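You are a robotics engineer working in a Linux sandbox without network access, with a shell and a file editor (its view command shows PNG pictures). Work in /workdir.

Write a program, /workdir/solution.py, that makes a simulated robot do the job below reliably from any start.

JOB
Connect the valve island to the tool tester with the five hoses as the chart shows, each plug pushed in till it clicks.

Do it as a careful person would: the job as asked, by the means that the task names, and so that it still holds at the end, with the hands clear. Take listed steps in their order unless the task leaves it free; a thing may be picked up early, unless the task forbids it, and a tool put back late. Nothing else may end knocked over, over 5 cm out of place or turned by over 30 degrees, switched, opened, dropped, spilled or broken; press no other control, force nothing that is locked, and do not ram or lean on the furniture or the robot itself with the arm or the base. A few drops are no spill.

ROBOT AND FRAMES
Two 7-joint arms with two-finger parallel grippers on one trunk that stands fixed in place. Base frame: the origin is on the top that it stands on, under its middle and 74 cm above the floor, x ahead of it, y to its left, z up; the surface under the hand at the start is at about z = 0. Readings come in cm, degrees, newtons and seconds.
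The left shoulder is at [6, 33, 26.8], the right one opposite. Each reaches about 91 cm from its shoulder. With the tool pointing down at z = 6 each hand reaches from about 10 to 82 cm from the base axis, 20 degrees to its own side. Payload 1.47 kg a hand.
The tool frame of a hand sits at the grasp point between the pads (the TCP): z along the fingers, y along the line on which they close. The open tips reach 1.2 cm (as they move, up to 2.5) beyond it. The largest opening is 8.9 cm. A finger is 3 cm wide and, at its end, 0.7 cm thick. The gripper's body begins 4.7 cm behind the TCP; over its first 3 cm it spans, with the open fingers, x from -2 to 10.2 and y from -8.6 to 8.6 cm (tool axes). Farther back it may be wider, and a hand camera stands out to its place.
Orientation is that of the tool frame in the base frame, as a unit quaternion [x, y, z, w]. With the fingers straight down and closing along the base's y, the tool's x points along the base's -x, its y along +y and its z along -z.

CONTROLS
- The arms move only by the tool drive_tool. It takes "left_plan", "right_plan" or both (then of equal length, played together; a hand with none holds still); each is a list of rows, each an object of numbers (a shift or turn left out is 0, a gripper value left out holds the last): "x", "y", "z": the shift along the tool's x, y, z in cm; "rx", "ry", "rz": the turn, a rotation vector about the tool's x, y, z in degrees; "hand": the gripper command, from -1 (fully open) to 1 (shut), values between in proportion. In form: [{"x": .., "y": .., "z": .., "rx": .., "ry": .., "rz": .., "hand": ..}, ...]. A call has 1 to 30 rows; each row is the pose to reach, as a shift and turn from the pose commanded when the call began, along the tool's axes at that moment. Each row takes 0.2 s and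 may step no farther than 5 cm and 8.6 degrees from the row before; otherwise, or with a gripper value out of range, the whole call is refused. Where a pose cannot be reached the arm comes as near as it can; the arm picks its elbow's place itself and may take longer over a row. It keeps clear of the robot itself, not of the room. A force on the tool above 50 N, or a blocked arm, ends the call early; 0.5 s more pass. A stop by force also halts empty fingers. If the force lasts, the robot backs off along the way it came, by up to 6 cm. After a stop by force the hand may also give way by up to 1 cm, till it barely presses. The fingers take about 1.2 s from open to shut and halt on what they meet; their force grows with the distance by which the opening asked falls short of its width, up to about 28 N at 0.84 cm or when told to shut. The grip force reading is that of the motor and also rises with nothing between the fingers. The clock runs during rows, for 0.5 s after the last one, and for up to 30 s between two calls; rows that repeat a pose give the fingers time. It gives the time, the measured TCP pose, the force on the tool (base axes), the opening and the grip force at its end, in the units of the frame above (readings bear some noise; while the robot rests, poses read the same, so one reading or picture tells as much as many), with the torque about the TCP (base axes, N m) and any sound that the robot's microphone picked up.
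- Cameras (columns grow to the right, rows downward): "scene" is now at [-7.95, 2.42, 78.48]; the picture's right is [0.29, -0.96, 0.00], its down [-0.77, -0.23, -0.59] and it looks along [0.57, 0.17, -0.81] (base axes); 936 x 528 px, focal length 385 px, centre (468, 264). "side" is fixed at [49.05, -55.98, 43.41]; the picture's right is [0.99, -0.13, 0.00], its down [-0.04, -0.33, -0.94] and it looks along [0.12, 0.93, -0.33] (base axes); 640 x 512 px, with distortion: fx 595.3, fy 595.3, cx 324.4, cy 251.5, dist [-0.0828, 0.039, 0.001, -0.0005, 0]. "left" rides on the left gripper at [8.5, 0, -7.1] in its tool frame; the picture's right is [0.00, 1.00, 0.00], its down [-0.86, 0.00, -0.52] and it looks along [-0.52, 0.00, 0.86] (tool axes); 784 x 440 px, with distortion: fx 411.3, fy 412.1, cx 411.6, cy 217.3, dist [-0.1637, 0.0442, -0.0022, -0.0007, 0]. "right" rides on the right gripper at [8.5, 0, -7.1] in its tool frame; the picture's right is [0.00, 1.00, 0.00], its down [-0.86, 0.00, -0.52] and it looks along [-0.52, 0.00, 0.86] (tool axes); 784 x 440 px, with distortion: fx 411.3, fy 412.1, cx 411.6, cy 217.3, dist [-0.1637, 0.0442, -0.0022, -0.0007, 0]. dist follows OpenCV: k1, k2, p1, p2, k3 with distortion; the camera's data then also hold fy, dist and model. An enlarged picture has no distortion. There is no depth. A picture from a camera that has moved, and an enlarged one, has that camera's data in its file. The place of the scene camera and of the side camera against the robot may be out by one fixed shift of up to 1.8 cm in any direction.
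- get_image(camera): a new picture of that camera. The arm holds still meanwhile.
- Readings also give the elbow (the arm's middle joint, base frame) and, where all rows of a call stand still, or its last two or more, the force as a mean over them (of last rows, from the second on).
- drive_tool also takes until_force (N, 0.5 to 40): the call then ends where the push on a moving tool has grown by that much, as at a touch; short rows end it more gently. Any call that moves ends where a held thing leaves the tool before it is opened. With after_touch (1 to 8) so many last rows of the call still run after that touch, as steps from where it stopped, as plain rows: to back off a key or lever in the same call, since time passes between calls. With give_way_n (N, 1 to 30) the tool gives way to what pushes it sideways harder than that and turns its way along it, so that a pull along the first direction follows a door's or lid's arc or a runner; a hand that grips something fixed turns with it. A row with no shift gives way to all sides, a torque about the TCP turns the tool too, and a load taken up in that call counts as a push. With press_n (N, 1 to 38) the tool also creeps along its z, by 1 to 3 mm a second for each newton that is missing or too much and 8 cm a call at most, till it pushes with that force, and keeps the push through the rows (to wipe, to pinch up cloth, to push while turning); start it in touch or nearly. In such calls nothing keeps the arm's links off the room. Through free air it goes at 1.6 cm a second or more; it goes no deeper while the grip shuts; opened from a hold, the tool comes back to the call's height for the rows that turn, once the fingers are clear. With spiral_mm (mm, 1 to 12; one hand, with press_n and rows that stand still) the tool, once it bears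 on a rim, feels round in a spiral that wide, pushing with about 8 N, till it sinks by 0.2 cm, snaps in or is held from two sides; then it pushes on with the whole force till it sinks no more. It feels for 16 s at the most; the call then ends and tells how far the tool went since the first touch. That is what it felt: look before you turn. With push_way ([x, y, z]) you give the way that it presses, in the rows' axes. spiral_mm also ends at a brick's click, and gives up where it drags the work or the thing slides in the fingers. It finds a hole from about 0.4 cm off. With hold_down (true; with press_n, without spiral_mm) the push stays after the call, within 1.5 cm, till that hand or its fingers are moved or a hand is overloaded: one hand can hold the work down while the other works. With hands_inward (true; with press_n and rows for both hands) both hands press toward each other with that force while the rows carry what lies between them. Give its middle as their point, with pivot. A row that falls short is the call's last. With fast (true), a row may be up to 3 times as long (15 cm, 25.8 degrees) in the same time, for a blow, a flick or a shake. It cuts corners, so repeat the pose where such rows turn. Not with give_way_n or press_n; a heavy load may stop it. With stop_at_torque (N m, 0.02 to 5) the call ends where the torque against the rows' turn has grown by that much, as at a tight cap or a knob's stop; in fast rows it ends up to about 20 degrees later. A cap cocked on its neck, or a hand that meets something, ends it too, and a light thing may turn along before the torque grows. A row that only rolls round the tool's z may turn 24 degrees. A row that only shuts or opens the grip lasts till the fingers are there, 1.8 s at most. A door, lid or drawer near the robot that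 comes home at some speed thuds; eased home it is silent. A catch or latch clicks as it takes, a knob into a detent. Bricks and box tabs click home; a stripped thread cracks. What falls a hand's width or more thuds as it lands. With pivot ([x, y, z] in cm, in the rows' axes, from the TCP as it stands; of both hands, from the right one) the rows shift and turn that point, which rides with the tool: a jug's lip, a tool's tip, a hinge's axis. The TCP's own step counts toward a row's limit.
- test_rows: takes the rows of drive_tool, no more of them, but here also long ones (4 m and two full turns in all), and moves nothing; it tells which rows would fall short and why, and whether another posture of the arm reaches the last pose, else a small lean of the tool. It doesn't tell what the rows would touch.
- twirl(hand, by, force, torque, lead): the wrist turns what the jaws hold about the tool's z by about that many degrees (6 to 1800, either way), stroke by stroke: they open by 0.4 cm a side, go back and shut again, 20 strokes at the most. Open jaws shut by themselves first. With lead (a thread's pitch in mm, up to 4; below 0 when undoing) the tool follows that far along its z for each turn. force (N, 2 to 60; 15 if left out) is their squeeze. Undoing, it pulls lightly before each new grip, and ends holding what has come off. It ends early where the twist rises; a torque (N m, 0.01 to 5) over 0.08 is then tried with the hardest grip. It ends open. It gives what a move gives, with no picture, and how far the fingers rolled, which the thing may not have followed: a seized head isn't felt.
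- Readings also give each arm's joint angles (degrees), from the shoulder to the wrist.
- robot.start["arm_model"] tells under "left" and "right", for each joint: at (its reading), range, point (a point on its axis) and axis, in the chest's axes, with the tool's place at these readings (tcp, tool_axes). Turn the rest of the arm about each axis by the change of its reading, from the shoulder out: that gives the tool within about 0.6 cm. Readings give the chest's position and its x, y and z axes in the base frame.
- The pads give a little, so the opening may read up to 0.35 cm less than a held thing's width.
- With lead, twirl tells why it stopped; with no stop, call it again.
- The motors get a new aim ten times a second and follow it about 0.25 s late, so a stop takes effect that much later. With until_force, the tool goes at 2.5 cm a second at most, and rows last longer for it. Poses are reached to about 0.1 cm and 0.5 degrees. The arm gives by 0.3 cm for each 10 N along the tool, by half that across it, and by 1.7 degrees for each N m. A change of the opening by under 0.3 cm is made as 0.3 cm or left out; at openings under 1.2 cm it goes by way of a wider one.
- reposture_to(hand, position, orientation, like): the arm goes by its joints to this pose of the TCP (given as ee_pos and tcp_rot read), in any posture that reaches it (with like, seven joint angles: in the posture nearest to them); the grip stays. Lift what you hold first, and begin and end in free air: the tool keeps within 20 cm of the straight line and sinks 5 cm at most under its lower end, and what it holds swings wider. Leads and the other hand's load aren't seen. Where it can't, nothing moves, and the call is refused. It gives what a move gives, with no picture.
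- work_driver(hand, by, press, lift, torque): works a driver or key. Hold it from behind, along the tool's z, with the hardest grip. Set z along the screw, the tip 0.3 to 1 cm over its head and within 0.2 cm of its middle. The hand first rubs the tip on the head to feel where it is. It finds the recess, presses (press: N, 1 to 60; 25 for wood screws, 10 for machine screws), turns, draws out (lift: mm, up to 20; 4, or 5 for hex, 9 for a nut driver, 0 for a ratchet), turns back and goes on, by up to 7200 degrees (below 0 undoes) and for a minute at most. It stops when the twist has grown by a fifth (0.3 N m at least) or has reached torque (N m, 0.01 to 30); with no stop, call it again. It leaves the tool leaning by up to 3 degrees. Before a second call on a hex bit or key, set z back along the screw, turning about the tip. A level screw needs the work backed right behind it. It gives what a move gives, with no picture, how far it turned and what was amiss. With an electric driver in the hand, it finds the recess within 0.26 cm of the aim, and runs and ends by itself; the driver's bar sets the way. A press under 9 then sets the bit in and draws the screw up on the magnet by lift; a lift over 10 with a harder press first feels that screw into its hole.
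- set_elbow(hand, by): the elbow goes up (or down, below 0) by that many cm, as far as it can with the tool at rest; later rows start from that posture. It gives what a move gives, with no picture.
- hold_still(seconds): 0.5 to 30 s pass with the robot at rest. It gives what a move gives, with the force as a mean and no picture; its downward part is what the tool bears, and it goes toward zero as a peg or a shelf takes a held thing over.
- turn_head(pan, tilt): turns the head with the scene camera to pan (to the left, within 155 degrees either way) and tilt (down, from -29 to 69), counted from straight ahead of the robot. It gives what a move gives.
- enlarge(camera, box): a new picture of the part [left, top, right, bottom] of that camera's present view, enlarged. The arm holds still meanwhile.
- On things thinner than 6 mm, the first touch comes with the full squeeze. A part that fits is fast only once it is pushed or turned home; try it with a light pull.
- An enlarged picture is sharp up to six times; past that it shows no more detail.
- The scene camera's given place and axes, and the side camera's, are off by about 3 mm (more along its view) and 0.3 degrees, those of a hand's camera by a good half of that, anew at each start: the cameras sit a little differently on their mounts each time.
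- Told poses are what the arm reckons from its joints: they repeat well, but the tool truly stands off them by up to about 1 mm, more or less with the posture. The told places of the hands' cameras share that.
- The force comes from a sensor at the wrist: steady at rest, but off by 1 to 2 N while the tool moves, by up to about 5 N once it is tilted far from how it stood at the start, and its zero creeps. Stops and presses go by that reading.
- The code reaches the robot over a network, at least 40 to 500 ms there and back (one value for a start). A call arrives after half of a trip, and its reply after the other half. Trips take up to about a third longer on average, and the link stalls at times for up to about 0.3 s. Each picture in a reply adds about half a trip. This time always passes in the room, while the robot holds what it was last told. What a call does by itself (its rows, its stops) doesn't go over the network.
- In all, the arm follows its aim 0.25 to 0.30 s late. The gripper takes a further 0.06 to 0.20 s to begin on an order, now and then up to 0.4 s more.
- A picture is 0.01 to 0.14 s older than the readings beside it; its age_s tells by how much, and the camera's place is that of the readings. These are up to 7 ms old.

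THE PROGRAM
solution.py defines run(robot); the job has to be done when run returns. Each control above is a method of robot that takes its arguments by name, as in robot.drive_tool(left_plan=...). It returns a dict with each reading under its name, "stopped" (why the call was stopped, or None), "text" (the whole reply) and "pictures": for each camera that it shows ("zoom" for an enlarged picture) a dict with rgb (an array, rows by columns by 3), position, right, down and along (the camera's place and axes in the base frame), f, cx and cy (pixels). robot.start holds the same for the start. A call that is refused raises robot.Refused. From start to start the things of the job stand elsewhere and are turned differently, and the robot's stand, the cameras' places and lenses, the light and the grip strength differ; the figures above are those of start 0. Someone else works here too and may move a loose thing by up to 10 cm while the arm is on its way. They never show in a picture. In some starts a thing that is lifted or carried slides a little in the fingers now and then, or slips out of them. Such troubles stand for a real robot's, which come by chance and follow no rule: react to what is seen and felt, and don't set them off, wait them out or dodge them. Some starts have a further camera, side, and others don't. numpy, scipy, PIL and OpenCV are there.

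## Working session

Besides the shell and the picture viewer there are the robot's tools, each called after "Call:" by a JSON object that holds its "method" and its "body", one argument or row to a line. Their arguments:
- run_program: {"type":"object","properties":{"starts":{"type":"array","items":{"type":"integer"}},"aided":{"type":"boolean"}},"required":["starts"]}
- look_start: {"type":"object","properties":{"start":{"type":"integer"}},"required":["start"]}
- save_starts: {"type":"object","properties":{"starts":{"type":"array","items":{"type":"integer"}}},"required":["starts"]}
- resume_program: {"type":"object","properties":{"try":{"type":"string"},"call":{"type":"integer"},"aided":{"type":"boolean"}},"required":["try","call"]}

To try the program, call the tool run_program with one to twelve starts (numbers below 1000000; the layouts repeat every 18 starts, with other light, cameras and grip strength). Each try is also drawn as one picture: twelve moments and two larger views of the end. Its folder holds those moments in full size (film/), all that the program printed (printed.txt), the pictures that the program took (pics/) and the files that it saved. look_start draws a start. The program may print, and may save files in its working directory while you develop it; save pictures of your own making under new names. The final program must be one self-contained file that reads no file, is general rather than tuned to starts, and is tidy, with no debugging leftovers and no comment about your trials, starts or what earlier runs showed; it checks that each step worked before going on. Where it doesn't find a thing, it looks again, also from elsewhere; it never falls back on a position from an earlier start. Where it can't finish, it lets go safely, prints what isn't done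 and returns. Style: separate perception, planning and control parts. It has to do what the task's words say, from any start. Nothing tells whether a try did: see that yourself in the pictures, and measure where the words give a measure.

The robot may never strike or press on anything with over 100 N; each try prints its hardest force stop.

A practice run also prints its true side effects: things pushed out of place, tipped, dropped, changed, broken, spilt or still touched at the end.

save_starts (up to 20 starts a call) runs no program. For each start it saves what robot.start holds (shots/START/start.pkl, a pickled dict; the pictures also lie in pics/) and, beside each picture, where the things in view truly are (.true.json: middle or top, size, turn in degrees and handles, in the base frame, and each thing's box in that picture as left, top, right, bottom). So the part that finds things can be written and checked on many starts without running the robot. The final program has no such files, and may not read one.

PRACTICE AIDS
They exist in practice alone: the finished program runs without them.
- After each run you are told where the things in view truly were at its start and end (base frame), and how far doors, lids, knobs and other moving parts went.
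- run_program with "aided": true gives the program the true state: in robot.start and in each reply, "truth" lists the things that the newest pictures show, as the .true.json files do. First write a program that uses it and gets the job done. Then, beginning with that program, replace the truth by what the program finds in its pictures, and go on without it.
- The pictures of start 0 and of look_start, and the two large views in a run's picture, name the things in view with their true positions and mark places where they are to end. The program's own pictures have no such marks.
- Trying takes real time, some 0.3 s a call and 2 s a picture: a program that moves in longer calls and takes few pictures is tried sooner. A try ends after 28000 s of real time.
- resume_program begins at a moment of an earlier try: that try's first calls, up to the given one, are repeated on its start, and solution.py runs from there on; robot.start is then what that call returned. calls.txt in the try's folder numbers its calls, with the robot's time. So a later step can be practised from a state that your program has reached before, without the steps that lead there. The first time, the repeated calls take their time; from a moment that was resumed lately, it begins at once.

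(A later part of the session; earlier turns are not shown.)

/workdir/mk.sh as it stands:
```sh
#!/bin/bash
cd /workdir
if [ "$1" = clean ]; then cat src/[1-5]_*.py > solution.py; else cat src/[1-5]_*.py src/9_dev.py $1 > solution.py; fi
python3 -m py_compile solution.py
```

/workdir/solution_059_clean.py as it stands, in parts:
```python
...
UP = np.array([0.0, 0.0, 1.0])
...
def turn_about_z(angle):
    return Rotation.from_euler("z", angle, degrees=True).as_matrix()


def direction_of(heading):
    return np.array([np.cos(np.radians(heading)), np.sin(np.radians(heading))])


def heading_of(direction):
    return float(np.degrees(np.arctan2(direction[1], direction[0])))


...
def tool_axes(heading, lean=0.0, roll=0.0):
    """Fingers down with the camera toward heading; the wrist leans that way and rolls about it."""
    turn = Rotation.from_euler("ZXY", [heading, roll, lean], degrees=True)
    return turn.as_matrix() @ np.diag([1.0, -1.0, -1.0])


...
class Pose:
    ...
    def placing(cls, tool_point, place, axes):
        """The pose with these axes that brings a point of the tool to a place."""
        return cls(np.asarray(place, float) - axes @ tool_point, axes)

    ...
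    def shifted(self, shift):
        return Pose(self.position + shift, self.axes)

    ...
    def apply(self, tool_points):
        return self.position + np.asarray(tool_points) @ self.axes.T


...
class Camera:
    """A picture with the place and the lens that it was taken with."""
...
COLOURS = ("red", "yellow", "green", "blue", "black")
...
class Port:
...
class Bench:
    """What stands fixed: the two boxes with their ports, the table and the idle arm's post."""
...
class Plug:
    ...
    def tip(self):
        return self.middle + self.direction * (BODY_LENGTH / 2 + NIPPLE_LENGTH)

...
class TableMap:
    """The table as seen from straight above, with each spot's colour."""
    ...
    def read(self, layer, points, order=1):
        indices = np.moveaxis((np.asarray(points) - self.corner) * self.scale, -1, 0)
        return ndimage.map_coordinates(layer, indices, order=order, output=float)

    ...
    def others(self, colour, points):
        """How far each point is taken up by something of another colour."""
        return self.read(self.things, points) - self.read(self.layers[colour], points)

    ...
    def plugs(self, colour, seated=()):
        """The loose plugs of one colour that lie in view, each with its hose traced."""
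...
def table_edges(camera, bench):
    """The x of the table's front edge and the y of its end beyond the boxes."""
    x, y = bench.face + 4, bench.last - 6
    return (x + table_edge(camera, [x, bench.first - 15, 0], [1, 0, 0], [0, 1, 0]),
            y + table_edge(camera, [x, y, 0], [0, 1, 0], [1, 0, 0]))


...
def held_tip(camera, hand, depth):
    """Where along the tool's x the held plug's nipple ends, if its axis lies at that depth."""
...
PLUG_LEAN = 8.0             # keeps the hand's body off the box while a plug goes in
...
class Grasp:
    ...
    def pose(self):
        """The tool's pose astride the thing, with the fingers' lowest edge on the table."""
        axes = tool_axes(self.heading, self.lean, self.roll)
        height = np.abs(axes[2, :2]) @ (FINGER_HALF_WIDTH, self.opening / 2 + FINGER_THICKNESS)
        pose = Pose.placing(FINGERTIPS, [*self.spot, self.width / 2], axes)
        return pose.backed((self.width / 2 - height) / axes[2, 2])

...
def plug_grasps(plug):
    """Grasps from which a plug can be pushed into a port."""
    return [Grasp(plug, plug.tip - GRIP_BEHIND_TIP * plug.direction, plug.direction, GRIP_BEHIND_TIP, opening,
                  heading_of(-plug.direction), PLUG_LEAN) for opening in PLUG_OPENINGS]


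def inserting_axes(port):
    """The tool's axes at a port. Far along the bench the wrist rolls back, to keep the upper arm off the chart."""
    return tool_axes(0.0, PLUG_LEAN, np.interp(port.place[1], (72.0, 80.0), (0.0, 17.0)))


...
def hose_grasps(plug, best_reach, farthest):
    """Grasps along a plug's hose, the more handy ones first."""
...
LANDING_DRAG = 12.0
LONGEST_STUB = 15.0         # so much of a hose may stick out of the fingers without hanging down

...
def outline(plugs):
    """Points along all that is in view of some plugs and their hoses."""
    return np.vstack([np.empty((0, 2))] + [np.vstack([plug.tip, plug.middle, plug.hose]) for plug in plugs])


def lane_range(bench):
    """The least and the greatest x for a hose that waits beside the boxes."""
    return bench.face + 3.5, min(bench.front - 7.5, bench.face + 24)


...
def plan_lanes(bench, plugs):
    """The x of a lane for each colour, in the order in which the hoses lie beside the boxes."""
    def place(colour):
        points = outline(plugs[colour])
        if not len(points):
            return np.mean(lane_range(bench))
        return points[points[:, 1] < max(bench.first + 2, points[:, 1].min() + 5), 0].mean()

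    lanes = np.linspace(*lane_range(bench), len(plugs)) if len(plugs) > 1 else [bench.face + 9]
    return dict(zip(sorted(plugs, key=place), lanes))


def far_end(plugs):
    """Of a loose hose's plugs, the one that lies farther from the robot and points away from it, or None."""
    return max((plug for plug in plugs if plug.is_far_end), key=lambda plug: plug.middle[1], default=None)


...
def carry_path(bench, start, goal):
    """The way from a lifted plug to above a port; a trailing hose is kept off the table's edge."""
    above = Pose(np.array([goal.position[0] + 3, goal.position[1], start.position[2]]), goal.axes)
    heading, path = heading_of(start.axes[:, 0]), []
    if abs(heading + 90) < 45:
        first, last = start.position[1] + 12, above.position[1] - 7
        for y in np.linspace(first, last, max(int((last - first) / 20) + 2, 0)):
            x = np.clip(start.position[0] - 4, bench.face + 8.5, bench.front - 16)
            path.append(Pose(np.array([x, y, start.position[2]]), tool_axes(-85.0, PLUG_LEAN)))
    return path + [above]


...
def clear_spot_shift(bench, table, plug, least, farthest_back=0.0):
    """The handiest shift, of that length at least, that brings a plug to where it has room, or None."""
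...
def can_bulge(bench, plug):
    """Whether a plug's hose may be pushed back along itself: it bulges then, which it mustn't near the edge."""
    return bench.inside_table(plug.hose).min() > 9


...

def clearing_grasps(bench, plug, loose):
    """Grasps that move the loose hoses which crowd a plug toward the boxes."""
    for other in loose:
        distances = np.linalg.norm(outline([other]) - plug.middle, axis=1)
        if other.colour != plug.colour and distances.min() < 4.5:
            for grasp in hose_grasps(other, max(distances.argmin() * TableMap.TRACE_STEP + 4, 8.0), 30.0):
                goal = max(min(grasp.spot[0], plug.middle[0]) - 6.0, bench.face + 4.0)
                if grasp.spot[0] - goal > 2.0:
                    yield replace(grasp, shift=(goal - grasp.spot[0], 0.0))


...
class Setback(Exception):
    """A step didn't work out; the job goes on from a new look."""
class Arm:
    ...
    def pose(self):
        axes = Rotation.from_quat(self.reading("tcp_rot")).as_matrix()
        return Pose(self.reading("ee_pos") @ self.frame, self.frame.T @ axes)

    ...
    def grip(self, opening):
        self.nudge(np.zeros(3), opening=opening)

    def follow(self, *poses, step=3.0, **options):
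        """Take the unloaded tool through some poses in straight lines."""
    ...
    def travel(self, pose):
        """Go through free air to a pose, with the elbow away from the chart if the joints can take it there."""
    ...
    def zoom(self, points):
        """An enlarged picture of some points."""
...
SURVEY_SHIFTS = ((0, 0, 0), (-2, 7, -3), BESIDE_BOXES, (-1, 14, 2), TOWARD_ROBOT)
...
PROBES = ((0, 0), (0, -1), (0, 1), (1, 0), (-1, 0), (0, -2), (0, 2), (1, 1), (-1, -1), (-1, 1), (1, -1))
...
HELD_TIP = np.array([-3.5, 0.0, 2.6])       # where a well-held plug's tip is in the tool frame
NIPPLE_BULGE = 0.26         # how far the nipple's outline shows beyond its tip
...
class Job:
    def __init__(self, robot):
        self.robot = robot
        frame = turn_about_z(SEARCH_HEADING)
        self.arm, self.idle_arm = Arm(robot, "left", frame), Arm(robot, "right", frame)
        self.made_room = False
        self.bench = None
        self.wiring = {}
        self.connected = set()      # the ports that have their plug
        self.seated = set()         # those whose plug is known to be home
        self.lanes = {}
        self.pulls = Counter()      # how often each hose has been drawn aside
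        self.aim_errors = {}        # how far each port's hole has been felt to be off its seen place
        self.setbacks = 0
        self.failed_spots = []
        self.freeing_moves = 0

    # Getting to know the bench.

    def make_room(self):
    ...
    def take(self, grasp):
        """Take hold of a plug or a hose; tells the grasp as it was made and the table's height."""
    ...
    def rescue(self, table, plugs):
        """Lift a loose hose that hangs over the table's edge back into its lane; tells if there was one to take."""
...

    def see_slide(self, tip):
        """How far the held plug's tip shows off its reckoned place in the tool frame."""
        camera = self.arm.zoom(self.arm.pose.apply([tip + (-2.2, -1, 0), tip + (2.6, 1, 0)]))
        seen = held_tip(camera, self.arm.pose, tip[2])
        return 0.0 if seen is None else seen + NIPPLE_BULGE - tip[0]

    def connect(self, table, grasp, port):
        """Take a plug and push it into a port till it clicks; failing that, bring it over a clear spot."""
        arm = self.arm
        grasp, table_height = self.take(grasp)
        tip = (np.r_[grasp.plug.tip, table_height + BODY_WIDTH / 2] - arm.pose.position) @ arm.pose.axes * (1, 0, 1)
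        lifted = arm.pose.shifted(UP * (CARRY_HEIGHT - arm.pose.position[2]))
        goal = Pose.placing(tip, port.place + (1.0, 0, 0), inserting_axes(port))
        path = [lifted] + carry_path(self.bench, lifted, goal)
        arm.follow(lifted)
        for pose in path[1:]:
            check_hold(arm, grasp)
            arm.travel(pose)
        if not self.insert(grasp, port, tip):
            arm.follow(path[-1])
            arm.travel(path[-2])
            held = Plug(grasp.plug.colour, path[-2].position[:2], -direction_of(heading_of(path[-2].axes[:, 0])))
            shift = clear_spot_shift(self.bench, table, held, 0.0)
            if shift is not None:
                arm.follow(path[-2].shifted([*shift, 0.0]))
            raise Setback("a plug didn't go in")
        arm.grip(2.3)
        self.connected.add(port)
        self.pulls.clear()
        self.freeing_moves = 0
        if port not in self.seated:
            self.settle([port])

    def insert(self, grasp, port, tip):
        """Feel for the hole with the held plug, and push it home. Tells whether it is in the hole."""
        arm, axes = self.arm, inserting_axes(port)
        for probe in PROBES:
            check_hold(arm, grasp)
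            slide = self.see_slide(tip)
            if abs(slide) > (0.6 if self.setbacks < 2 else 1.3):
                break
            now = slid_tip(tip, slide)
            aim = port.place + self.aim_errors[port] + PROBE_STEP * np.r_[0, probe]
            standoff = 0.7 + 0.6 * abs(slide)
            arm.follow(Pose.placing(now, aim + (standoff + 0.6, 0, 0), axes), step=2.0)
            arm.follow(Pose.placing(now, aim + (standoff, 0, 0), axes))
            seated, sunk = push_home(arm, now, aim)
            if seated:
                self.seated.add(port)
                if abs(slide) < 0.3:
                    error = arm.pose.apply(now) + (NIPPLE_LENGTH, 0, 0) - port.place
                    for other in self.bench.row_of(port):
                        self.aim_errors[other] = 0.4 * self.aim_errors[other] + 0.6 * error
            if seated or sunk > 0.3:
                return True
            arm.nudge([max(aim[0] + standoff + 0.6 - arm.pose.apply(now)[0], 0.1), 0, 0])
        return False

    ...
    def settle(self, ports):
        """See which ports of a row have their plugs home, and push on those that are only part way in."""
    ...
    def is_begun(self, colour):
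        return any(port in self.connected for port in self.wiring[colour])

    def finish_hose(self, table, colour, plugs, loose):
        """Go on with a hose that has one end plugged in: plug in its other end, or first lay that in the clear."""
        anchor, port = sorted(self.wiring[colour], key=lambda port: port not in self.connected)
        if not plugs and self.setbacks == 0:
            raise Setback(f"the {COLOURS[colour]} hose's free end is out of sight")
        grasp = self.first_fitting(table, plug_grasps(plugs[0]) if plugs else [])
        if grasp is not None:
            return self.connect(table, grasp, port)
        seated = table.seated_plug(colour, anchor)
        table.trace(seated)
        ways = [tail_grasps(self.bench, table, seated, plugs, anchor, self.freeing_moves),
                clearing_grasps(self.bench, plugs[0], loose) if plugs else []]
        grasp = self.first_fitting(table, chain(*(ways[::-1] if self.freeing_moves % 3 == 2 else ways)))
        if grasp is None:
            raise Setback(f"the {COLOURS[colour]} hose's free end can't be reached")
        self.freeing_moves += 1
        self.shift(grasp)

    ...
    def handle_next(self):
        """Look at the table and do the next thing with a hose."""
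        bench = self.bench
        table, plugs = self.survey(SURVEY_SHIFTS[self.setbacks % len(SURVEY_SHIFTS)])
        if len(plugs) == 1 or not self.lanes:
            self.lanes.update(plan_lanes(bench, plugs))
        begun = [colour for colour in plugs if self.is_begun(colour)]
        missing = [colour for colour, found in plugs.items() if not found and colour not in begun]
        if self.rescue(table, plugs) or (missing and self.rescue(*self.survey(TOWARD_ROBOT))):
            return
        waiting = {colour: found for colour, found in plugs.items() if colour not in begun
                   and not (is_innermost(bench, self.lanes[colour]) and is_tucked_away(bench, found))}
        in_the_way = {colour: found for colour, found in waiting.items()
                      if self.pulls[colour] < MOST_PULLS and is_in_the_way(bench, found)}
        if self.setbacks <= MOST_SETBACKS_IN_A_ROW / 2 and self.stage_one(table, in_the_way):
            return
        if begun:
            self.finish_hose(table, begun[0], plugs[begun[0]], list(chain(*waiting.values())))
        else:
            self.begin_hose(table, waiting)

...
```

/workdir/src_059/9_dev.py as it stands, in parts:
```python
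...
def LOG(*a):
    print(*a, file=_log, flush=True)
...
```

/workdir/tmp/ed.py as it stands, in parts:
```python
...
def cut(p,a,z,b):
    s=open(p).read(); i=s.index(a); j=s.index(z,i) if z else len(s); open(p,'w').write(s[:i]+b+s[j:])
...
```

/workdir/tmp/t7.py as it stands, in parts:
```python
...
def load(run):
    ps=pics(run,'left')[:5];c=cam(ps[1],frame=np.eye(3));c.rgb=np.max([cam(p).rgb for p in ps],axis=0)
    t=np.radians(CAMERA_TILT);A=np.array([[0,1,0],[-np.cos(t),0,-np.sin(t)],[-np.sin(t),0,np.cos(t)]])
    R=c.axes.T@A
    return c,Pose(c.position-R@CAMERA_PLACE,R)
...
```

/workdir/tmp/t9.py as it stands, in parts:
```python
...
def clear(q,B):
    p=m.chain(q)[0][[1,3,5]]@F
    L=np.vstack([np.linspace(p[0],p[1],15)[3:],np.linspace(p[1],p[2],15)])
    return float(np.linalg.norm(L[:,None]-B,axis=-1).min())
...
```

```bash
cd /workdir; cat tmp/lib.py; ls tmp/*.py | tr '\n' ' '; sed -n '/^class Bench/,/^def /p' src/*.py | head -70; grep -n -E "^[A-Z_, ]+ = " src/1_geometry.py src/2_perception.py | head -30
```

```text
from copy import copy
import json,cv2,numpy as np,glob,time,pickle
exec(open('/workdir/src/1_geometry.py').read()+open('/workdir/src/2_perception.py').read())
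np.set_printoptions(precision=2,suppress=True,linewidth=200)
F=turn_about_z(-45)
def cam(path,rows=None,frame=F):
    c=json.load(open(path+'.json'));c['rgb']=cv2.imread(path+'.png')[:,:,::-1].copy()
    c=Camera(c,frame)
    if rows:c.free_rows=rows
    return c
def pics(run,kind=''): return [p[:-4] for p in sorted(glob.glob(f'/workdir/runs/{run}/pics/*{kind}.png'),key=lambda p:int(p.split('/')[-1].split('_')[0]))]
PAL=np.array([[0,0,255],[0,220,255],[0,180,0],[255,60,0],[0,0,0],[255,255,255]],np.uint8)
def draw(m,plugs):
    im=PAL[m.classes].copy();im[~m.seen]=(200,200,200)
    def px(p): return tuple(int(round(v)) for v in ((p-m.corner)*m.scale)[::-1])
    for p in plugs:
        cv2.polylines(im,[np.array([px(q) for q in p.hose])],False,(255,0,255),1)
        cv2.arrowedLine(im,px(p.middle),px(p.tip+p.direction),(255,0,255),2)
    return im
tmp/P_old.py tmp/base.py tmp/c1.py tmp/e1.py tmp/e2.py tmp/e3.py tmp/e4.py tmp/e5.py tmp/e6.py tmp/ed.py tmp/fl.py tmp/flips.py tmp/k2.py tmp/kin.py tmp/lay.py tmp/lib.py tmp/mkx.py tmp/names.py tmp/old_perception.py tmp/peek.py tmp/pp.py tmp/pv.py tmp/res.py tmp/sheet.py tmp/sv.py tmp/t1.py tmp/t10.py tmp/t11.py tmp/t12.py tmp/t13.py tmp/t14.py tmp/t15.py tmp/t16.py tmp/t17.py tmp/t18.py tmp/t2.py tmp/t20.py tmp/t21.py tmp/t22.py tmp/t23.py tmp/t24.py tmp/t25.py tmp/t26.py tmp/t27.py tmp/t28.py tmp/t29.py tmp/t3.py tmp/t30.py tmp/t31.py tmp/t32.py tmp/t33.py tmp/t34.py tmp/t4.py tmp/t40.py tmp/t41.py tmp/t42.py tmp/t5.py tmp/t6.py tmp/t60.py tmp/t61.py tmp/t62.py tmp/t63.py tmp/t64.py tmp/t7.py tmp/t70.py tmp/t71.py tmp/t72.py tmp/t8.py tmp/t9.py tmp/t_map.py tmp/ut.py tmp/x1.py tmp/x2.py tmp/x3.py tmp/x4.py tmp/x5.py tmp/x6.py class Bench:
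    """What stands fixed: the two boxes with their ports, the table and the idle arm's post."""

    def __init__(self, rows, post):
        self.rows, self.post = rows, post
        self.ports = [port for row in rows for port in row]
        self.face = max(port.place[0] for port in self.ports)
        self.first, self.last = self.ports[0].place[1], self.ports[-1].place[1]
        self.blocks = []
        for row in rows:
            (x, left, z), right = row[0].place, row[-1].place[1]
            self.blocks.append(np.array([[x - 10, left - 2.4, -5], [x + 0.1, right + 2.4, z + 4.0]]))
            self.blocks.append(np.array([[x - 10, left - 1.6, -5], [x - 0.5, right + 1.6, z + 7.3]]))
        self.front = self.end = np.inf      # the table's edges in x and in y

    def row_of(self, port):
        return next(row for row in self.rows if port in row)

    def inside_table(self, points):
        """How far points lie within the table's edges."""
        return ((self.front, self.end) - np.asarray(points)[..., :2]).min(axis=-1)

    def shows(self, points, eye):
        """Which points are on the table, and not behind a box as seen from an eye."""
        shown = (self.inside_table(points) > -0.5) & (points[..., 0] > self.face - 6)
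        for block in self.blocks:
            entry, leave = (block[:, None, None] - eye) / (points - eye + 1e-9)
            entry, leave = np.minimum(entry, leave).max(axis=-1), np.maximum(entry, leave).min(axis=-1)
            shown &= entry > np.minimum(leave, 1.0)
        return shown

    def clearance(self, points):
        """The least distance from some points to the boxes."""
        return min(np.linalg.norm(np.maximum(np.maximum(low - points, points - high), 0), axis=-1).min()
                   for low, high in self.blocks)


@dataclass(eq=False)
class Plug:
    colour: int
    middle: np.ndarray          # of its body
    direction: np.ndarray       # toward its tip
    hose: np.ndarray = field(default=None, repr=False)      # points along its hose
    covered: float = 0.0        # how much of that hose lies under other hoses

    @property
    def tip(self):
        return self.middle + self.direction * (BODY_LENGTH / 2 + NIPPLE_LENGTH)

    @property
    def is_far_end(self):
        """Whether it points along the bench, away from the robot."""
        return self.direction[1] > -0.2


def patch_points(along, across):
src/1_geometry.py:23:HOSE_COUNT = 5
src/1_geometry.py:24:HOSE_LENGTH = 47.0          # between the middles of its plugs
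src/1_geometry.py:25:HOSE_WIDTH = 0.6
src/1_geometry.py:26:NIPPLE_LENGTH = 1.3
src/1_geometry.py:27:NIPPLE_WIDTH = 0.7
src/1_geometry.py:28:BODY_LENGTH = 2.7
src/1_geometry.py:29:BODY_WIDTH = 1.44
src/1_geometry.py:30:RING_RADII = (0.73, 1.0)    # the steel ring round a port
src/1_geometry.py:31:RING_HEIGHT = 0.3
src/1_geometry.py:32:HOLE_RADIUS = 0.37
src/1_geometry.py:35:FULL_OPENING = 8.9
src/1_geometry.py:36:FINGER_END = 2.5            # how far nearly shut fingers reach beyond the TCP
src/1_geometry.py:37:FINGER_HALF_WIDTH = 1.5
src/1_geometry.py:38:FINGER_THICKNESS = 0.7
src/1_geometry.py:39:CAMERA_PLACE = np.array([8.5, 0.0, -7.1])
src/1_geometry.py:40:CAMERA_TILT = 31.1
src/1_geometry.py:42:UP = np.array([0.0, 0.0, 1.0])
src/2_perception.py:5:COLOURS = ("red", "yellow", "green", "blue", "black")
src/2_perception.py:6:HUES = np.array([0.0, 52.0, 138.0, 220.0])
src/2_perception.py:7:BRASS = COLOURS.index("yellow")
src/2_perception.py:8:BLACK = COLOURS.index("black")
src/2_perception.py:9:PLAIN = -1
src/2_perception.py:10:OVEREXPOSED = 250
src/2_perception.py:11:GLARE = 1.15                # how much brighter than it shows a wholly overexposed ground is taken to be
src/2_perception.py:69:FINGER_OUTLINE = (((1.47, 4.65, 1.15), (1.47, 5.03, 1.15), (0, 0, 1)),
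src/2_perception.py:99:ROW_SLANTS = np.arange(-20.0, 20.1, 4.0)
src/2_perception.py:361:    TRACE_STEP = 0.4
src/2_perception.py:362:    BODY = patch_points((-1.3, 1.3, 9), (-0.58, -0.3, 0.3, 0.58))
src/2_perception.py:363:    NIPPLE = patch_points((1.95, 2.5, 3), (-0.15, 0.15))
src/2_perception.py:364:    TAIL = patch_points((-4.4, -2.9, 4), (-0.12, 0.12))
```

```bash
cd /workdir; python3 - <<'E'
import glob,re,collections
n=0;out=[]
for f in sorted(glob.glob('runs/0[3-5]*/log.txt')):
    k=int(f[5:8])
    if k<33 or k>53: continue
    n+=1
    L=open(f).read().split('\n')
    for i,l in enumerate(L):
        m=re.match(r'## shift \[\s*(\S+)\s+(\S+)\s*\] (\S+)',l)
        if m:
            dx,dy,t=map(float,m.groups())
            kind='tail' if t!=0 else 'clear' if dy==0 and dx<0 and dx!=round(dx) or (dx==-6 and dy==0) else 'wall' if dy==-3 and dx!=round(dx) else 'free'
            out.append((kind,f[5:22]))
print(n,collections.Counter(k for k,_ in out));print([r for k,r in out if k=='clear'])
E
```

```text
53 Counter({'free': 58, 'tail': 24, 'wall': 12, 'clear': 3})
['033_start123/log.', '035_start105/log.', '035_start110/log.']
```

```bash
cd /workdir; cat > tmp/t80.py <<'E'
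import json,cv2,glob,sys
src=''.join(open(f).read() for f in sorted(glob.glob('/workdir/src/[1-5]_*.py')))
exec(src)
np.set_printoptions(precision=2,suppress=True,linewidth=200)
F=turn_about_z(-45)
def cam(path,rows=None):
    c=json.load(open(path+'.json'));c['rgb']=cv2.imread(path+'.png')[:,:,::-1].copy()
    c=Camera(c,F)
    if rows:c.free_rows=rows
    return c
R='/workdir/runs/059_start529682/pics/'
rows=[[Port(np.array([6.85,y0+3.56*i,4.25]),None) for i in range(5)] for y0 in (43.3,66.3)]
bench=Bench(rows,np.array([27.6,-19.1,26.8]))
bench.front,bench.end=table_edges(cam(R+'036_left',300),bench)
def survey(n):
    c=cam(R+'%03d_left'%n,290)
    t=TableMap(c,bench,(bench.face-6,bench.first+3-46),(42,96),10)
    return t,{col:t.plugs(col) for col in range(5)}
if __name__=='__main__':
    print(bench.front,bench.end)
    for n in (222,247,401,425,447,466):
        t,p=survey(n)
        print(n,{COLOURS[c]:[(q.middle.round(1).tolist(),round(heading_of(q.direction)),round(q.covered,1)) for q in v] for c,v in p.items()})
    g=plug_grasps(far_end(p[3]))[0]
    port=rows[1][1]
    lifted=g.pose.shifted(UP*(10-g.pose.position[2]))
    goal=Pose.placing(HELD_TIP,port.place+(1,0,0),inserting_axes(port))
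    path=[lifted]+carry_path(bench,lifted,goal)
    print([(q.position,heading_of(q.axes[:,0])) for q in path])
    held=Plug(3,path[-2].position[:2],-direction_of(heading_of(path[-2].axes[:,0])))
    print(clear_spot_shift(bench,t,held,0.0))
E
python3 tmp/t80.py
```

```text
35.45 92.13999999999999
222 {'red': [([25.7, 43.0], -93, 0.0)], 'yellow': [([9.6, 62.5], 97, 0.0), ([11.1, 16.8], -91, 0.0)], 'green': [([15.8, 39.5], 86, 0.0)], 'blue': [([21.8, 37.6], 91, 0.0)], 'black': [([26.5, 40.0], 86, 0.0), ([1.5, 38.4], -93, 0.0)]}
247 {'red': [([25.3, 43.2], -95, 0.0)], 'yellow': [([11.2, 17.0], -91, 0.0), ([9.6, 62.6], 96, 0.0)], 'green': [([15.8, 39.4], 86, 0.0)], 'blue': [([21.8, 37.7], 91, 0.0)], 'black': [([26.0, 40.2], 85, 0.0)]}
401 {'red': [], 'yellow': [([11.1, 16.9], -91, 0.8), ([9.6, 62.5], 97, 0.4)], 'green': [([15.4, 39.2], 82, 10.4)], 'blue': [([14.8, 37.3], 96, 0.0)], 'black': [([1.4, 38.4], -90, 0.0)]}
425 {'red': [], 'yellow': [([9.6, 62.5], 97, 0.8), ([11.1, 16.8], -92, 0.8)], 'green': [([26.1, 22.0], -70, 7.2)], 'blue': [([14.7, 64.4], 99, 0.0), ([31.6, 21.5], -60, 0.0)], 'black': []}
447 {'red': [], 'yellow': [([9.6, 62.6], 97, 0.4), ([11.1, 16.8], -92, 0.8)], 'green': [([19.0, 44.2], 90, 0.0)], 'blue': [([30.9, 21.4], -71, 0.0), ([17.1, 65.3], 106, 0.0)], 'black': [([1.4, 38.4], 90, 0.4)]}
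466 {'red': [], 'yellow': [([11.1, 16.8], -91, 0.8), ([9.6, 62.5], 97, 0.4)], 'green': [([19.6, 39.3], 84, 0.0)], 'blue': [([30.9, 21.4], -71, 0.0), ([17.1, 65.3], 106, 0.0)], 'black': [([1.5, 38.1], 92, 0.4)]}
[(array([17.41, 64.21, 10.  ]), -74.0), (array([15.35, 76.21, 10.  ]), -85.0), (array([15.35, 62.86, 10.  ]), -85.0), (array([14.68, 69.86, 10.  ]), 0.0)]
[0. 5.]
```

```bash
cd /workdir; python3 - <<'E'
import glob,re,numpy as np
n=0
for f in sorted(glob.glob('runs/0[2-5]*/log.txt')):
    k=int(f[5:8])
    if k<26: continue
    L=open(f).read().split('\n');P=[];sv=False
    for i,l in enumerate(L):
        if 'look<survey' in l: P=[];sv=True
        elif re.match(r'\d',l): sv=False
        if sv and l.startswith('   plugs'):
            col=l.split()[1]
            P+=[(col,np.array(p[0]),p[1]) for p in eval(l[9+len(col):])]
        m=re.match(r'## take (\w+) \[\s*(\S+)\s+(\S+)\s*\] r3.5',l)
        if m:
            n+=1
            s=np.array([float(m[2]),float(m[3])])
            own=min([p for p in P if p[0]==m[1]],key=lambda p:np.linalg.norm(p[1]-s),default=None)
            if own is None: continue
            near=[(p[0],(p[1]-own[1]).round(1),p[2]) for p in P if p[0]!=m[1] and np.linalg.norm(p[1]-own[1])<3.3]
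            if near:
                res=next((x.strip()[:40] for x in L[i:] if x.startswith('   aim') or 'SETBACK' in x),None)
                print(f[5:22],m[1],own[1],own[2],near,res)
print(n)
E
```

```text
028_start47/log.t red [25.99 42.33] -87 [('blue', array([-1.2, -2.5]), 93)] SETBACK the red hose doesn't lie as it d
028_start57/log.t red [25.51 42.7 ] -91 [('black', array([ 0.8, -3.1]), 84)] SETBACK the red hose doesn't lie as it d
033_start115/log. red [28.33 44.55] 91 [('black', array([-3.2, -0.1]), 93)] aim [-0.12  0.01 -0.05]
035_start101/log. red [25.36 43.01] -94 [('black', array([ 0.8, -3. ]), 85)] SETBACK the fingers read 2.05 cm
051_start669496/l red [25.17 42.77] -97 [('black', array([ 0.7, -3. ]), 85)] SETBACK the fingers read 1.97 cm
879
```

```bash
cd /workdir; cat > tmp/e60.py <<'E'
exec(open('tmp/ed.py').read())
# carry path: never back along the bench
cut(L,'''    heading, path = heading_of(start.axes[:, 0]), []''','''    return path + [above]''','''    heading, path = heading_of(start.axes[:, 0]), []
    last = above.position[1] - 7
    if abs(heading + 90) < 45 and last > start.position[1]:
        first = start.position[1] + 12
        x = np.clip(start.position[0] - 4, bench.face + 8.5, bench.front - 16)
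        for y in np.linspace(first, last, int((last - first) / 20) + 2) if last > first else [last]:
            path.append(Pose(np.array([x, y, start.position[2]]), tool_axes(-85.0, PLUG_LEAN)))
''')
E
cat tmp/ed.py
```

```text
def sub(p,a,b):
    s=open(p).read(); assert s.count(a)==1,(p,a,s.count(a)); open(p,'w').write(s.replace(a,b))
def cut(p,a,z,b):
    s=open(p).read(); i=s.index(a); j=s.index(z,i) if z else len(s); open(p,'w').write(s[:i]+b+s[j:])
G,P,L,C,J,D=['/workdir/src/'+n for n in ('1_geometry.py','2_perception.py','3_planning.py','4_control.py','5_job.py','9_dev.py')]
```

```bash
cd /workdir; cat >> tmp/e60.py <<'E'
cut(L,'def clearing_grasps(',None,'''def clearing_grasps(bench, table, plug, loose):
    """Grasps that move the loose hoses which crowd a plug back and toward the boxes, into a gap between the others."""
    for other in loose:
        points = outline([other])
        distances = np.linalg.norm(points - plug.middle, axis=1)
        if other.colour == plug.colour or distances.min() > 4.5:
            continue
        near, back = points[distances < 9.0], 4.0 * (other.is_far_end and can_bulge(bench, other))
        strip = near[:, None] + [(offset, 0.0) for offset in np.arange(-1.8, 1.9, 0.4)]
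        shifts = [(-dx, -back) for dx in (6.0, 7.5, 4.5, 9.0, 3.0) if near[:, 0].min() - dx > bench.face + 4.0]
        if shifts:
            shift = min(shifts, key=lambda shift: (table.others(other.colour, strip + shift) > 0.5).sum())
            reach = max(distances.argmin() * TableMap.TRACE_STEP + 4, 8.0)
            yield from (replace(grasp, shift=shift) for grasp in hose_grasps(other, reach, 30.0))


''')
sub(J,'clearing_grasps(self.bench, plugs[0], loose)','clearing_grasps(self.bench, table, plugs[0], loose)')
sub(J,'''        self.freeing_moves = 0

    # Getting''','''        self.freeing_moves = 0
        self.misses = 0             # how often in a row a plug didn't go in

    # Getting''')
cut(J,'    def see_slide(','''        tip = (np.r_[grasp.plug.tip''','''    def see_slide(self, tip):
        """How far the held plug's tip shows off its reckoned place in the tool frame; None if it doesn't show."""
        camera = self.arm.zoom(self.arm.pose.apply([tip + (-2.2, -1, 0), tip + (2.6, 1, 0)]))
        seen = held_tip(camera, self.arm.pose, tip[2])
        return None if seen is None else seen + NIPPLE_BULGE - tip[0]

    def connect(self, table, grasp, port):
        """Take a plug and push it into a port till it clicks.

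        Failing that, a tail goes back to a clear spot. A loose hose is left before the port, to be drawn away from its
        other end: pushed back, it might go over the table's edge.
        """
        arm = self.arm
        grasp, table_height = self.take(grasp)
        self.pulls.clear()
''')
cut(J,'''            arm.follow(path[-1])
''','''        if port not in self.seated:
            self.settle([port])''','''            self.misses += 1
            arm.follow(path[-1])
            if self.is_begun(grasp.plug.colour):
                arm.travel(lifted)
                shift = clear_spot_shift(self.bench, table, grasp.plug, 0.0)
                if shift is not None:
                    arm.follow(lifted.shifted([*shift, 0.0]))
            raise Setback("a plug didn't go in")
        arm.grip(2.3)
        self.connected.add(port)
        self.freeing_moves = self.misses = 0
''')
sub(J,'''            slide = self.see_slide(tip)
            if abs(slide) > (0.6 if self.setbacks < 2 else 1.3):
                break
''','''            slide = self.see_slide(tip)
            if slide is None and (probe == PROBES[0] or self.misses > 1):
                slide = 0.0
            if slide is None or abs(slide) > (1.3 if self.misses > 1 else 0.6):
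                break
''')
cut(J,'''        if len(plugs) == 1 or not self.lanes:''','''        if self.rescue(table, plugs)''','''        begun = [colour for colour in plugs if self.is_begun(colour)]
        missing = [colour for colour, found in plugs.items() if not found and colour not in begun]
        lost = missing if self.setbacks >= len(SURVEY_SHIFTS) else []
        self.lanes = self.lanes or plan_lanes(bench, plugs)
        if len(plugs) - len(lost) == 1:
            self.lanes.update({colour: bench.face + LAST_LANE for colour in plugs})
''')
sub(L,'''    lanes = np.linspace(*lane_range(bench), len(plugs)) if len(plugs) > 1 else [bench.face + 9]
    return dict(zip(sorted(plugs, key=place), lanes))''','''    return dict(zip(sorted(plugs, key=place), np.linspace(*lane_range(bench), len(plugs))))''')
sub(L,'''LONGEST_STUB = 15.0 ''','''LAST_LANE = 9.0             # how far from the boxes the last hose's lane runs
LONGEST_STUB = 15.0 ''')
E
python3 tmp/e60.py; diff src_059/3_planning.py src/3_planning.py; diff src_059/5_job.py src/5_job.py; ./mk.sh clean; python3 tmp/names.py; awk 'length>120' solution.py; cp solution_059_clean.py solution.py
```

```text
198a199
> LAST_LANE = 9.0             # how far from the boxes the last hose's lane runs
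242,243c243
<     lanes = np.linspace(*lane_range(bench), len(plugs)) if len(plugs) > 1 else [bench.face + 9]
<     return dict(zip(sorted(plugs, key=place), lanes))
---
>     return dict(zip(sorted(plugs, key=place), np.linspace(*lane_range(bench), len(plugs))))
381,384c381,385
<     if abs(heading + 90) < 45:
<         first, last = start.position[1] + 12, above.position[1] - 7
<         for y in np.linspace(first, last, max(int((last - first) / 20) + 2, 0)):
<             x = np.clip(start.position[0] - 4, bench.face + 8.5, bench.front - 16)
---
>     last = above.position[1] - 7
>     if abs(heading + 90) < 45 and last > start.position[1]:
>         first = start.position[1] + 12
>         x = np.clip(start.position[0] - 4, bench.face + 8.5, bench.front - 16)
>         for y in np.linspace(first, last, int((last - first) / 20) + 2) if last > first else [last]:
491,492c492,493
< def clearing_grasps(bench, plug, loose):
<     """Grasps that move the loose hoses which crowd a plug toward the boxes."""
---
> def clearing_grasps(bench, table, plug, loose):
>     """Grasps that move the loose hoses which crowd a plug back and toward the boxes, into a gap between the others."""
494,499c495,505
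<         distances = np.linalg.norm(outline([other]) - plug.middle, axis=1)
<         if other.colour != plug.colour and distances.min() < 4.5:
<             for grasp in hose_grasps(other, max(distances.argmin() * TableMap.TRACE_STEP + 4, 8.0), 30.0):
<                 goal = max(min(grasp.spot[0], plug.middle[0]) - 6.0, bench.face + 4.0)
<                 if grasp.spot[0] - goal > 2.0:
<                     yield replace(grasp, shift=(goal - grasp.spot[0], 0.0))
---
>         points = outline([other])
>         distances = np.linalg.norm(points - plug.middle, axis=1)
>         if other.colour == plug.colour or distances.min() > 4.5:
>             continue
>         near, back = points[distances < 9.0], 4.0 * (other.is_far_end and can_bulge(bench, other))
>         strip = near[:, None] + [(offset, 0.0) for offset in np.arange(-1.8, 1.9, 0.4)]
>         shifts = [(-dx, -back) for dx in (6.0, 7.5, 4.5, 9.0, 3.0) if near[:, 0].min() - dx > bench.face + 4.0]
>         if shifts:
>             shift = min(shifts, key=lambda shift: (table.others(other.colour, strip + shift) > 0.5).sum())
>             reach = max(distances.argmin() * TableMap.TRACE_STEP + 4, 8.0)
>             yield from (replace(grasp, shift=shift) for grasp in hose_grasps(other, reach, 30.0))
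42a43
>         self.misses = 0             # how often in a row a plug didn't go in
241c242
<         """How far the held plug's tip shows off its reckoned place in the tool frame."""
---
>         """How far the held plug's tip shows off its reckoned place in the tool frame; None if it doesn't show."""
244c245
<         return 0.0 if seen is None else seen + NIPPLE_BULGE - tip[0]
---
>         return None if seen is None else seen + NIPPLE_BULGE - tip[0]
247c248,252
<         """Take a plug and push it into a port till it clicks; failing that, bring it over a clear spot."""
---
>         """Take a plug and push it into a port till it clicks.
> 
>         Failing that, a tail goes back to a clear spot. A loose hose is left before the port, to be drawn away from its
>         other end: pushed back, it might go over the table's edge.
>         """
249a255
>         self.pulls.clear()
258a265
>             self.misses += 1
260,264c267,271
<             arm.travel(path[-2])
<             held = Plug(grasp.plug.colour, path[-2].position[:2], -direction_of(heading_of(path[-2].axes[:, 0])))
<             shift = clear_spot_shift(self.bench, table, held, 0.0)
<             if shift is not None:
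<                 arm.follow(path[-2].shifted([*shift, 0.0]))
---
>             if self.is_begun(grasp.plug.colour):
>                 arm.travel(lifted)
>                 shift = clear_spot_shift(self.bench, table, grasp.plug, 0.0)
>                 if shift is not None:
>                     arm.follow(lifted.shifted([*shift, 0.0]))
268,269c275
<         self.pulls.clear()
<         self.freeing_moves = 0
---
>         self.freeing_moves = self.misses = 0
279c285,287
<             if abs(slide) > (0.6 if self.setbacks < 2 else 1.3):
---
>             if slide is None and (probe == PROBES[0] or self.misses > 1):
>                 slide = 0.0
>             if slide is None or abs(slide) > (1.3 if self.misses > 1 else 0.6):
336c344
<                 clearing_grasps(self.bench, plugs[0], loose) if plugs else []]
---
>                 clearing_grasps(self.bench, table, plugs[0], loose) if plugs else []]
369,370d376
<         if len(plugs) == 1 or not self.lanes:
<             self.lanes.update(plan_lanes(bench, plugs))
372a379,382
>         lost = missing if self.setbacks >= len(SURVEY_SHIFTS) else []
>         self.lanes = self.lanes or plan_lanes(bench, plugs)
>         if len(plugs) - len(lost) == 1:
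>             self.lanes.update({colour: bench.face + LAST_LANE for colour in plugs})
undefined set()
unused []
```

```bash
cd /workdir; cat > tmp/x7.py <<'E'

_forced=set()
_ins=Job.insert
def _insert(self,grasp,port,tip):
    c=grasp.plug.colour;b=self.is_begun(c)
    if (c,b) not in _forced and (not b or COLOURS[c]=="black"):
        _forced.add((c,b));LOG('## FORCED',COLOURS[c],b)
        now=tip;aim=port.place+self.aim_errors[port]
        self.arm.follow(Pose.placing(now,aim+(1.3,0,0),inserting_axes(port)),step=2.0)
        return False
    return _ins(self,grasp,port,tip)
Job.insert=_insert
E
cat > tmp/ev.py <<'E'
import glob,sys,re
for f in sorted(glob.glob(f'/workdir/runs/{sys.argv[1]}*/log.txt')):
    out=[]
    for l in open(f):
        l=l.strip()
        if l.startswith('## take'):
            m=re.match(r'## take (\w+) \[\s*(\S+)\s+(\S+)\s*\] r(\S+) h(\S+)(.*)',l)
            out.append(f"{m[1][:3]}({float(m[2]):.0f},{float(m[3]):.0f})r{float(m[4]):.0f}{'H' if 'HOIST' in m[6] else ''}")
        elif l.startswith('## shift'): out.append('sh'+re.sub(r'\s+',' ',re.sub(r'\.\d*','',l[9:l.index(']')+1])))
        elif l.startswith('## FORCED'): out.append('FORCED')
        elif l.startswith('## reseat'): out.append('RESEAT')
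        elif l.startswith('aim'): out.append('OK;')
        elif l.startswith('SETBACK') and not (out and out[-1]=='FORCED'): out.append('!!'+l[8:40])
    print(f[14:29],' '.join(out))
E
./mk.sh tmp/x7.py
```

```text
(no output)
```

Call:
{"method": "run_program", "body": {
  "starts": [529682,682579,89719,992684]
}}

```text
start 529682: the program ran to its end; ended at 1479 s after 857 calls; force stops 0; side effects: none; picture: runs/060_start529682/film.png
truly, at the start (base frame, cm): blue hose middle [56.0, 27.0, 0.4]; blue hose plug middle [39.7, 11.1, 0.7], turned 134.0 degrees; blue hose plug middle [72.5, 42.9, 0.7], turned 134.0 degrees; green hose middle [49.0, 27.8, 0.4]; green hose plug middle [34.0, 10.5, 0.7], turned -41.0 degrees; green hose plug middle [64.0, 45.0, 0.7], turned 139.0 degrees; red hose middle [64.6, 21.1, 0.4]; red hose plug middle [49.0, 4.3, 0.7], turned 137.0 degrees; red hose plug middle [80.2, 37.7, 0.7], turned 137.0 degrees; yellow hose middle [44.1, 31.0, 0.4]; yellow hose plug middle [29.0, 13.9, 0.7], turned -42.0 degrees; yellow hose plug middle [59.4, 48.0, 0.7], turned -42.0 degrees; black hose middle [56.1, 18.3, 0.4]; black hose plug middle [41.1, 1.1, 0.7], turned -41.0 degrees; black hose plug middle [71.4, 35.3, 0.7], turned 139.0 degrees; air line chart middle [31.3, 53.8, 16.8], turned 50.0 degrees
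truly, at the end (base frame, cm): blue hose middle [52.5, 26.8, 3.1]; blue hose plug middle [36.2, 25.1, 4.1], turned 54.0 degrees; blue hose plug middle [55.0, 43.8, 4.2], turned 50.0 degrees; green hose middle [52.9, 25.6, 3.2]; green hose plug middle [38.7, 27.6, 4.1], turned 53.0 degrees; green hose plug middle [52.4, 41.3, 4.2], turned 55.0 degrees; red hose middle [57.6, 31.8, 2.9]; red hose plug middle [41.3, 30.1, 4.1], turned 61.0 degrees; red hose plug middle [60.1, 48.9, 4.1], turned 51.0 degrees; yellow hose middle [60.2, 34.3, 3.6]; yellow hose plug middle [43.8, 32.7, 4.1], turned -172.0 degrees; yellow hose plug middle [62.6, 51.5, 4.2], turned 48.0 degrees; black hose middle [60.8, 33.4, 2.1]; black hose plug middle [46.3, 35.2, 4.2], turned -133.0 degrees; black hose plug middle [57.5, 46.4, 4.2], turned 41.0 degrees; air line chart middle [31.3, 53.8, 16.8], turned 50.0 degrees
All five hoses are connected as the chart shows.

start 682579: the program ran to its end; ended at 1314 s after 973 calls; force stops 0; side effects: none; picture: runs/060_start682579/film.png
truly, at the start (base frame, cm): blue hose middle [57.1, 19.2, 0.7]; blue hose plug middle [37.1, 8.2, 0.7], turned -60.0 degrees; blue hose plug middle [78.1, 28.4, 0.7], turned -47.0 degrees; green hose middle [43.7, 27.7, 0.6]; green hose plug middle [29.0, 10.2, 0.7], turned 136.0 degrees; green hose plug middle [57.2, 46.2, 0.8], turned 130.0 degrees; red hose middle [66.7, 23.4, 0.4]; red hose plug middle [51.3, 6.6, 0.7], turned 137.0 degrees; red hose plug middle [82.3, 40.1, 0.7], turned 135.0 degrees; yellow hose middle [52.5, 38.0, 0.4]; yellow hose plug middle [35.3, 22.9, 0.7], turned -49.0 degrees; yellow hose plug middle [68.9, 53.8, 0.7], turned -42.0 degrees; black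 hose middle [62.2, 28.0, 0.4]; black hose plug middle [50.5, 8.7, 0.7], turned 158.0 degrees; black hose plug middle [77.0, 45.3, 0.7], turned 138.0 degrees; air line chart middle [33.6, 53.9, 16.8], turned 56.0 degrees
truly, at the end (base frame, cm): blue hose middle [53.3, 27.7, 2.8]; blue hose plug middle [36.2, 25.1, 4.2], turned -132.0 degrees; blue hose plug middle [55.0, 43.9, 4.2], turned 8.0 degrees; green hose middle [52.9, 25.7, 2.9]; green hose plug middle [38.7, 27.6, 4.1], turned 54.0 degrees; green hose plug middle [52.4, 41.3, 4.1], turned 62.0 degrees; red hose middle [58.3, 32.8, 2.3]; red hose plug middle [41.3, 30.2, 4.2], turned -121.0 degrees; red hose plug middle [60.1, 48.9, 4.2], turned -131.0 degrees; yellow hose middle [60.2, 34.4, 3.5]; yellow hose plug middle [43.8, 32.7, 4.1], turned -161.0 degrees; yellow hose plug middle [62.6, 51.5, 4.2], turned 49.0 degrees; black hose middle [59.4, 31.9, 2.5]; black hose plug middle [46.3, 35.2, 4.1], turned 49.0 degrees; black hose plug middle [57.6, 46.4, 4.2], turned -142.0 degrees; air line chart middle [33.6, 53.9, 16.8], turned 56.0 degrees
All five hoses are connected as the chart shows.

start 89719: the program ran to its end; ended at 1082 s after 789 calls; force stops 0; side effects: none; picture: runs/060_start89719/film.png
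truly, at the start (base frame, cm): blue hose middle [57.1, 26.9, 0.4]; blue hose plug middle [41.2, 10.4, 0.7], turned -47.0 degrees; blue hose plug middle [72.9, 43.4, 0.7], turned 135.0 degrees; green hose middle [52.8, 33.1, 0.4]; green hose plug middle [36.8, 17.1, 0.7], turned 140.0 degrees; green hose plug middle [69.6, 48.4, 0.7], turned -43.0 degrees; red hose middle [64.8, 22.2, 0.4]; red hose plug middle [49.2, 5.5, 0.7], turned 137.0 degrees; red hose plug middle [80.5, 38.8, 0.7], turned 137.0 degrees; yellow hose middle [56.1, 36.0, 0.7]; yellow hose plug middle [45.2, 15.9, 0.8], turned -35.0 degrees; yellow hose plug middle [68.4, 55.3, 0.7], turned -35.0 degrees; black hose middle [59.9, 24.6, 0.4]; black hose plug middle [44.4, 7.9, 0.7], turned -43.0 degrees; black hose plug middle [75.6, 41.3, 0.7], turned 137.0 degrees; air line chart middle [30.2, 54.0, 16.8], turned 65.0 degrees
truly, at the end (base frame, cm): blue hose middle [56.1, 30.4, 2.9]; blue hose plug middle [39.7, 28.6, 4.1], turned 54.0 degrees; blue hose plug middle [58.5, 47.4, 4.2], turned 55.0 degrees; green hose middle [57.8, 30.6, 3.1]; green hose plug middle [42.3, 31.1, 4.2], turned -130.0 degrees; green hose plug middle [56.0, 44.8, 4.2], turned 16.0 degrees; red hose middle [61.8, 36.4, 2.3]; red hose plug middle [44.8, 33.7, 4.2], turned 24.0 degrees; red hose plug middle [63.6, 52.5, 4.2], turned -133.0 degrees; yellow hose middle [64.4, 38.8, 3.2]; yellow hose plug middle [47.4, 36.2, 4.2], turned -134.0 degrees; yellow hose plug middle [66.1, 55.0, 4.2], turned -130.0 degrees; black hose middle [62.9, 35.4, 2.4]; black hose plug middle [49.9, 38.7, 4.1], turned 55.0 degrees; black hose plug middle [61.1, 50.0, 4.2], turned 67.0 degrees; air line chart middle [30.2, 54.0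, 16.8], turned 65.0 degrees
All five hoses are connected as the chart shows.

start 992684: the program ran to its end; ended at 1375 s after 847 calls; force stops 0; side effects: none; picture: runs/060_start992684/film.png
truly, at the start (base frame, cm): blue hose middle [40.0, 24.6, 0.4]; blue hose plug middle [24.0, 8.3, 0.7], turned 135.0 degrees; blue hose plug middle [56.1, 40.8, 0.7], turned 135.0 degrees; green hose middle [42.2, 20.0, 0.4]; green hose plug middle [26.8, 3.1, 0.7], turned -43.0 degrees; green hose plug middle [57.7, 36.7, 0.7], turned 137.0 degrees; red hose middle [63.8, 17.6, 0.4]; red hose plug middle [47.7, 1.5, 0.7], turned 135.0 degrees; red hose plug middle [80.1, 33.7, 0.7], turned 135.0 degrees; yellow hose middle [51.6, 16.2, 0.6]; yellow hose plug middle [35.2, 0.4, 0.7], turned 132.0 degrees; yellow hose plug middle [66.1, 33.5, 0.7], turned 134.0 degrees; black hose middle [57.5, 20.5, 0.5]; black hose plug middle [43.2, 2.7, 0.7], turned -40.0 degrees; black hose plug middle [73.6, 36.7, 0.7], turned -49.0 degrees; air line chart middle [31.6, 49.0, 16.8], turned 45.0 degrees
truly, at the end (base frame, cm): blue hose middle [49.1, 23.2, 3.4]; blue hose plug middle [32.7, 21.5, 4.1], turned 59.0 degrees; blue hose plug middle [51.5, 40.3, 4.2], turned 51.0 degrees; green hose middle [49.3, 22.2, 2.7]; green hose plug middle [35.2, 24.0, 4.1], turned 55.0 degrees; green hose plug middle [48.9, 37.8, 4.2], turned 56.0 degrees; red hose middle [53.9, 28.4, 2.3]; red hose plug middle [37.8, 26.6, 4.1], turned 60.0 degrees; red hose plug middle [56.5, 45.4, 4.1], turned 59.0 degrees; yellow hose middle [56.5, 30.9, 2.6]; yellow hose plug middle [40.3, 29.2, 4.1], turned 56.0 degrees; yellow hose plug middle [59.1, 47.9, 4.1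], turned 60.0 degrees; black hose middle [55.8, 28.3, 2.5]; black hose plug middle [42.8, 31.7, 4.1], turned 57.0 degrees; black hose plug middle [54.0, 42.9, 4.1], turned 54.0 degrees; air line chart middle [31.6, 49.0, 16.8], turned 45.0 degrees
All five hoses are connected as the chart shows.
```

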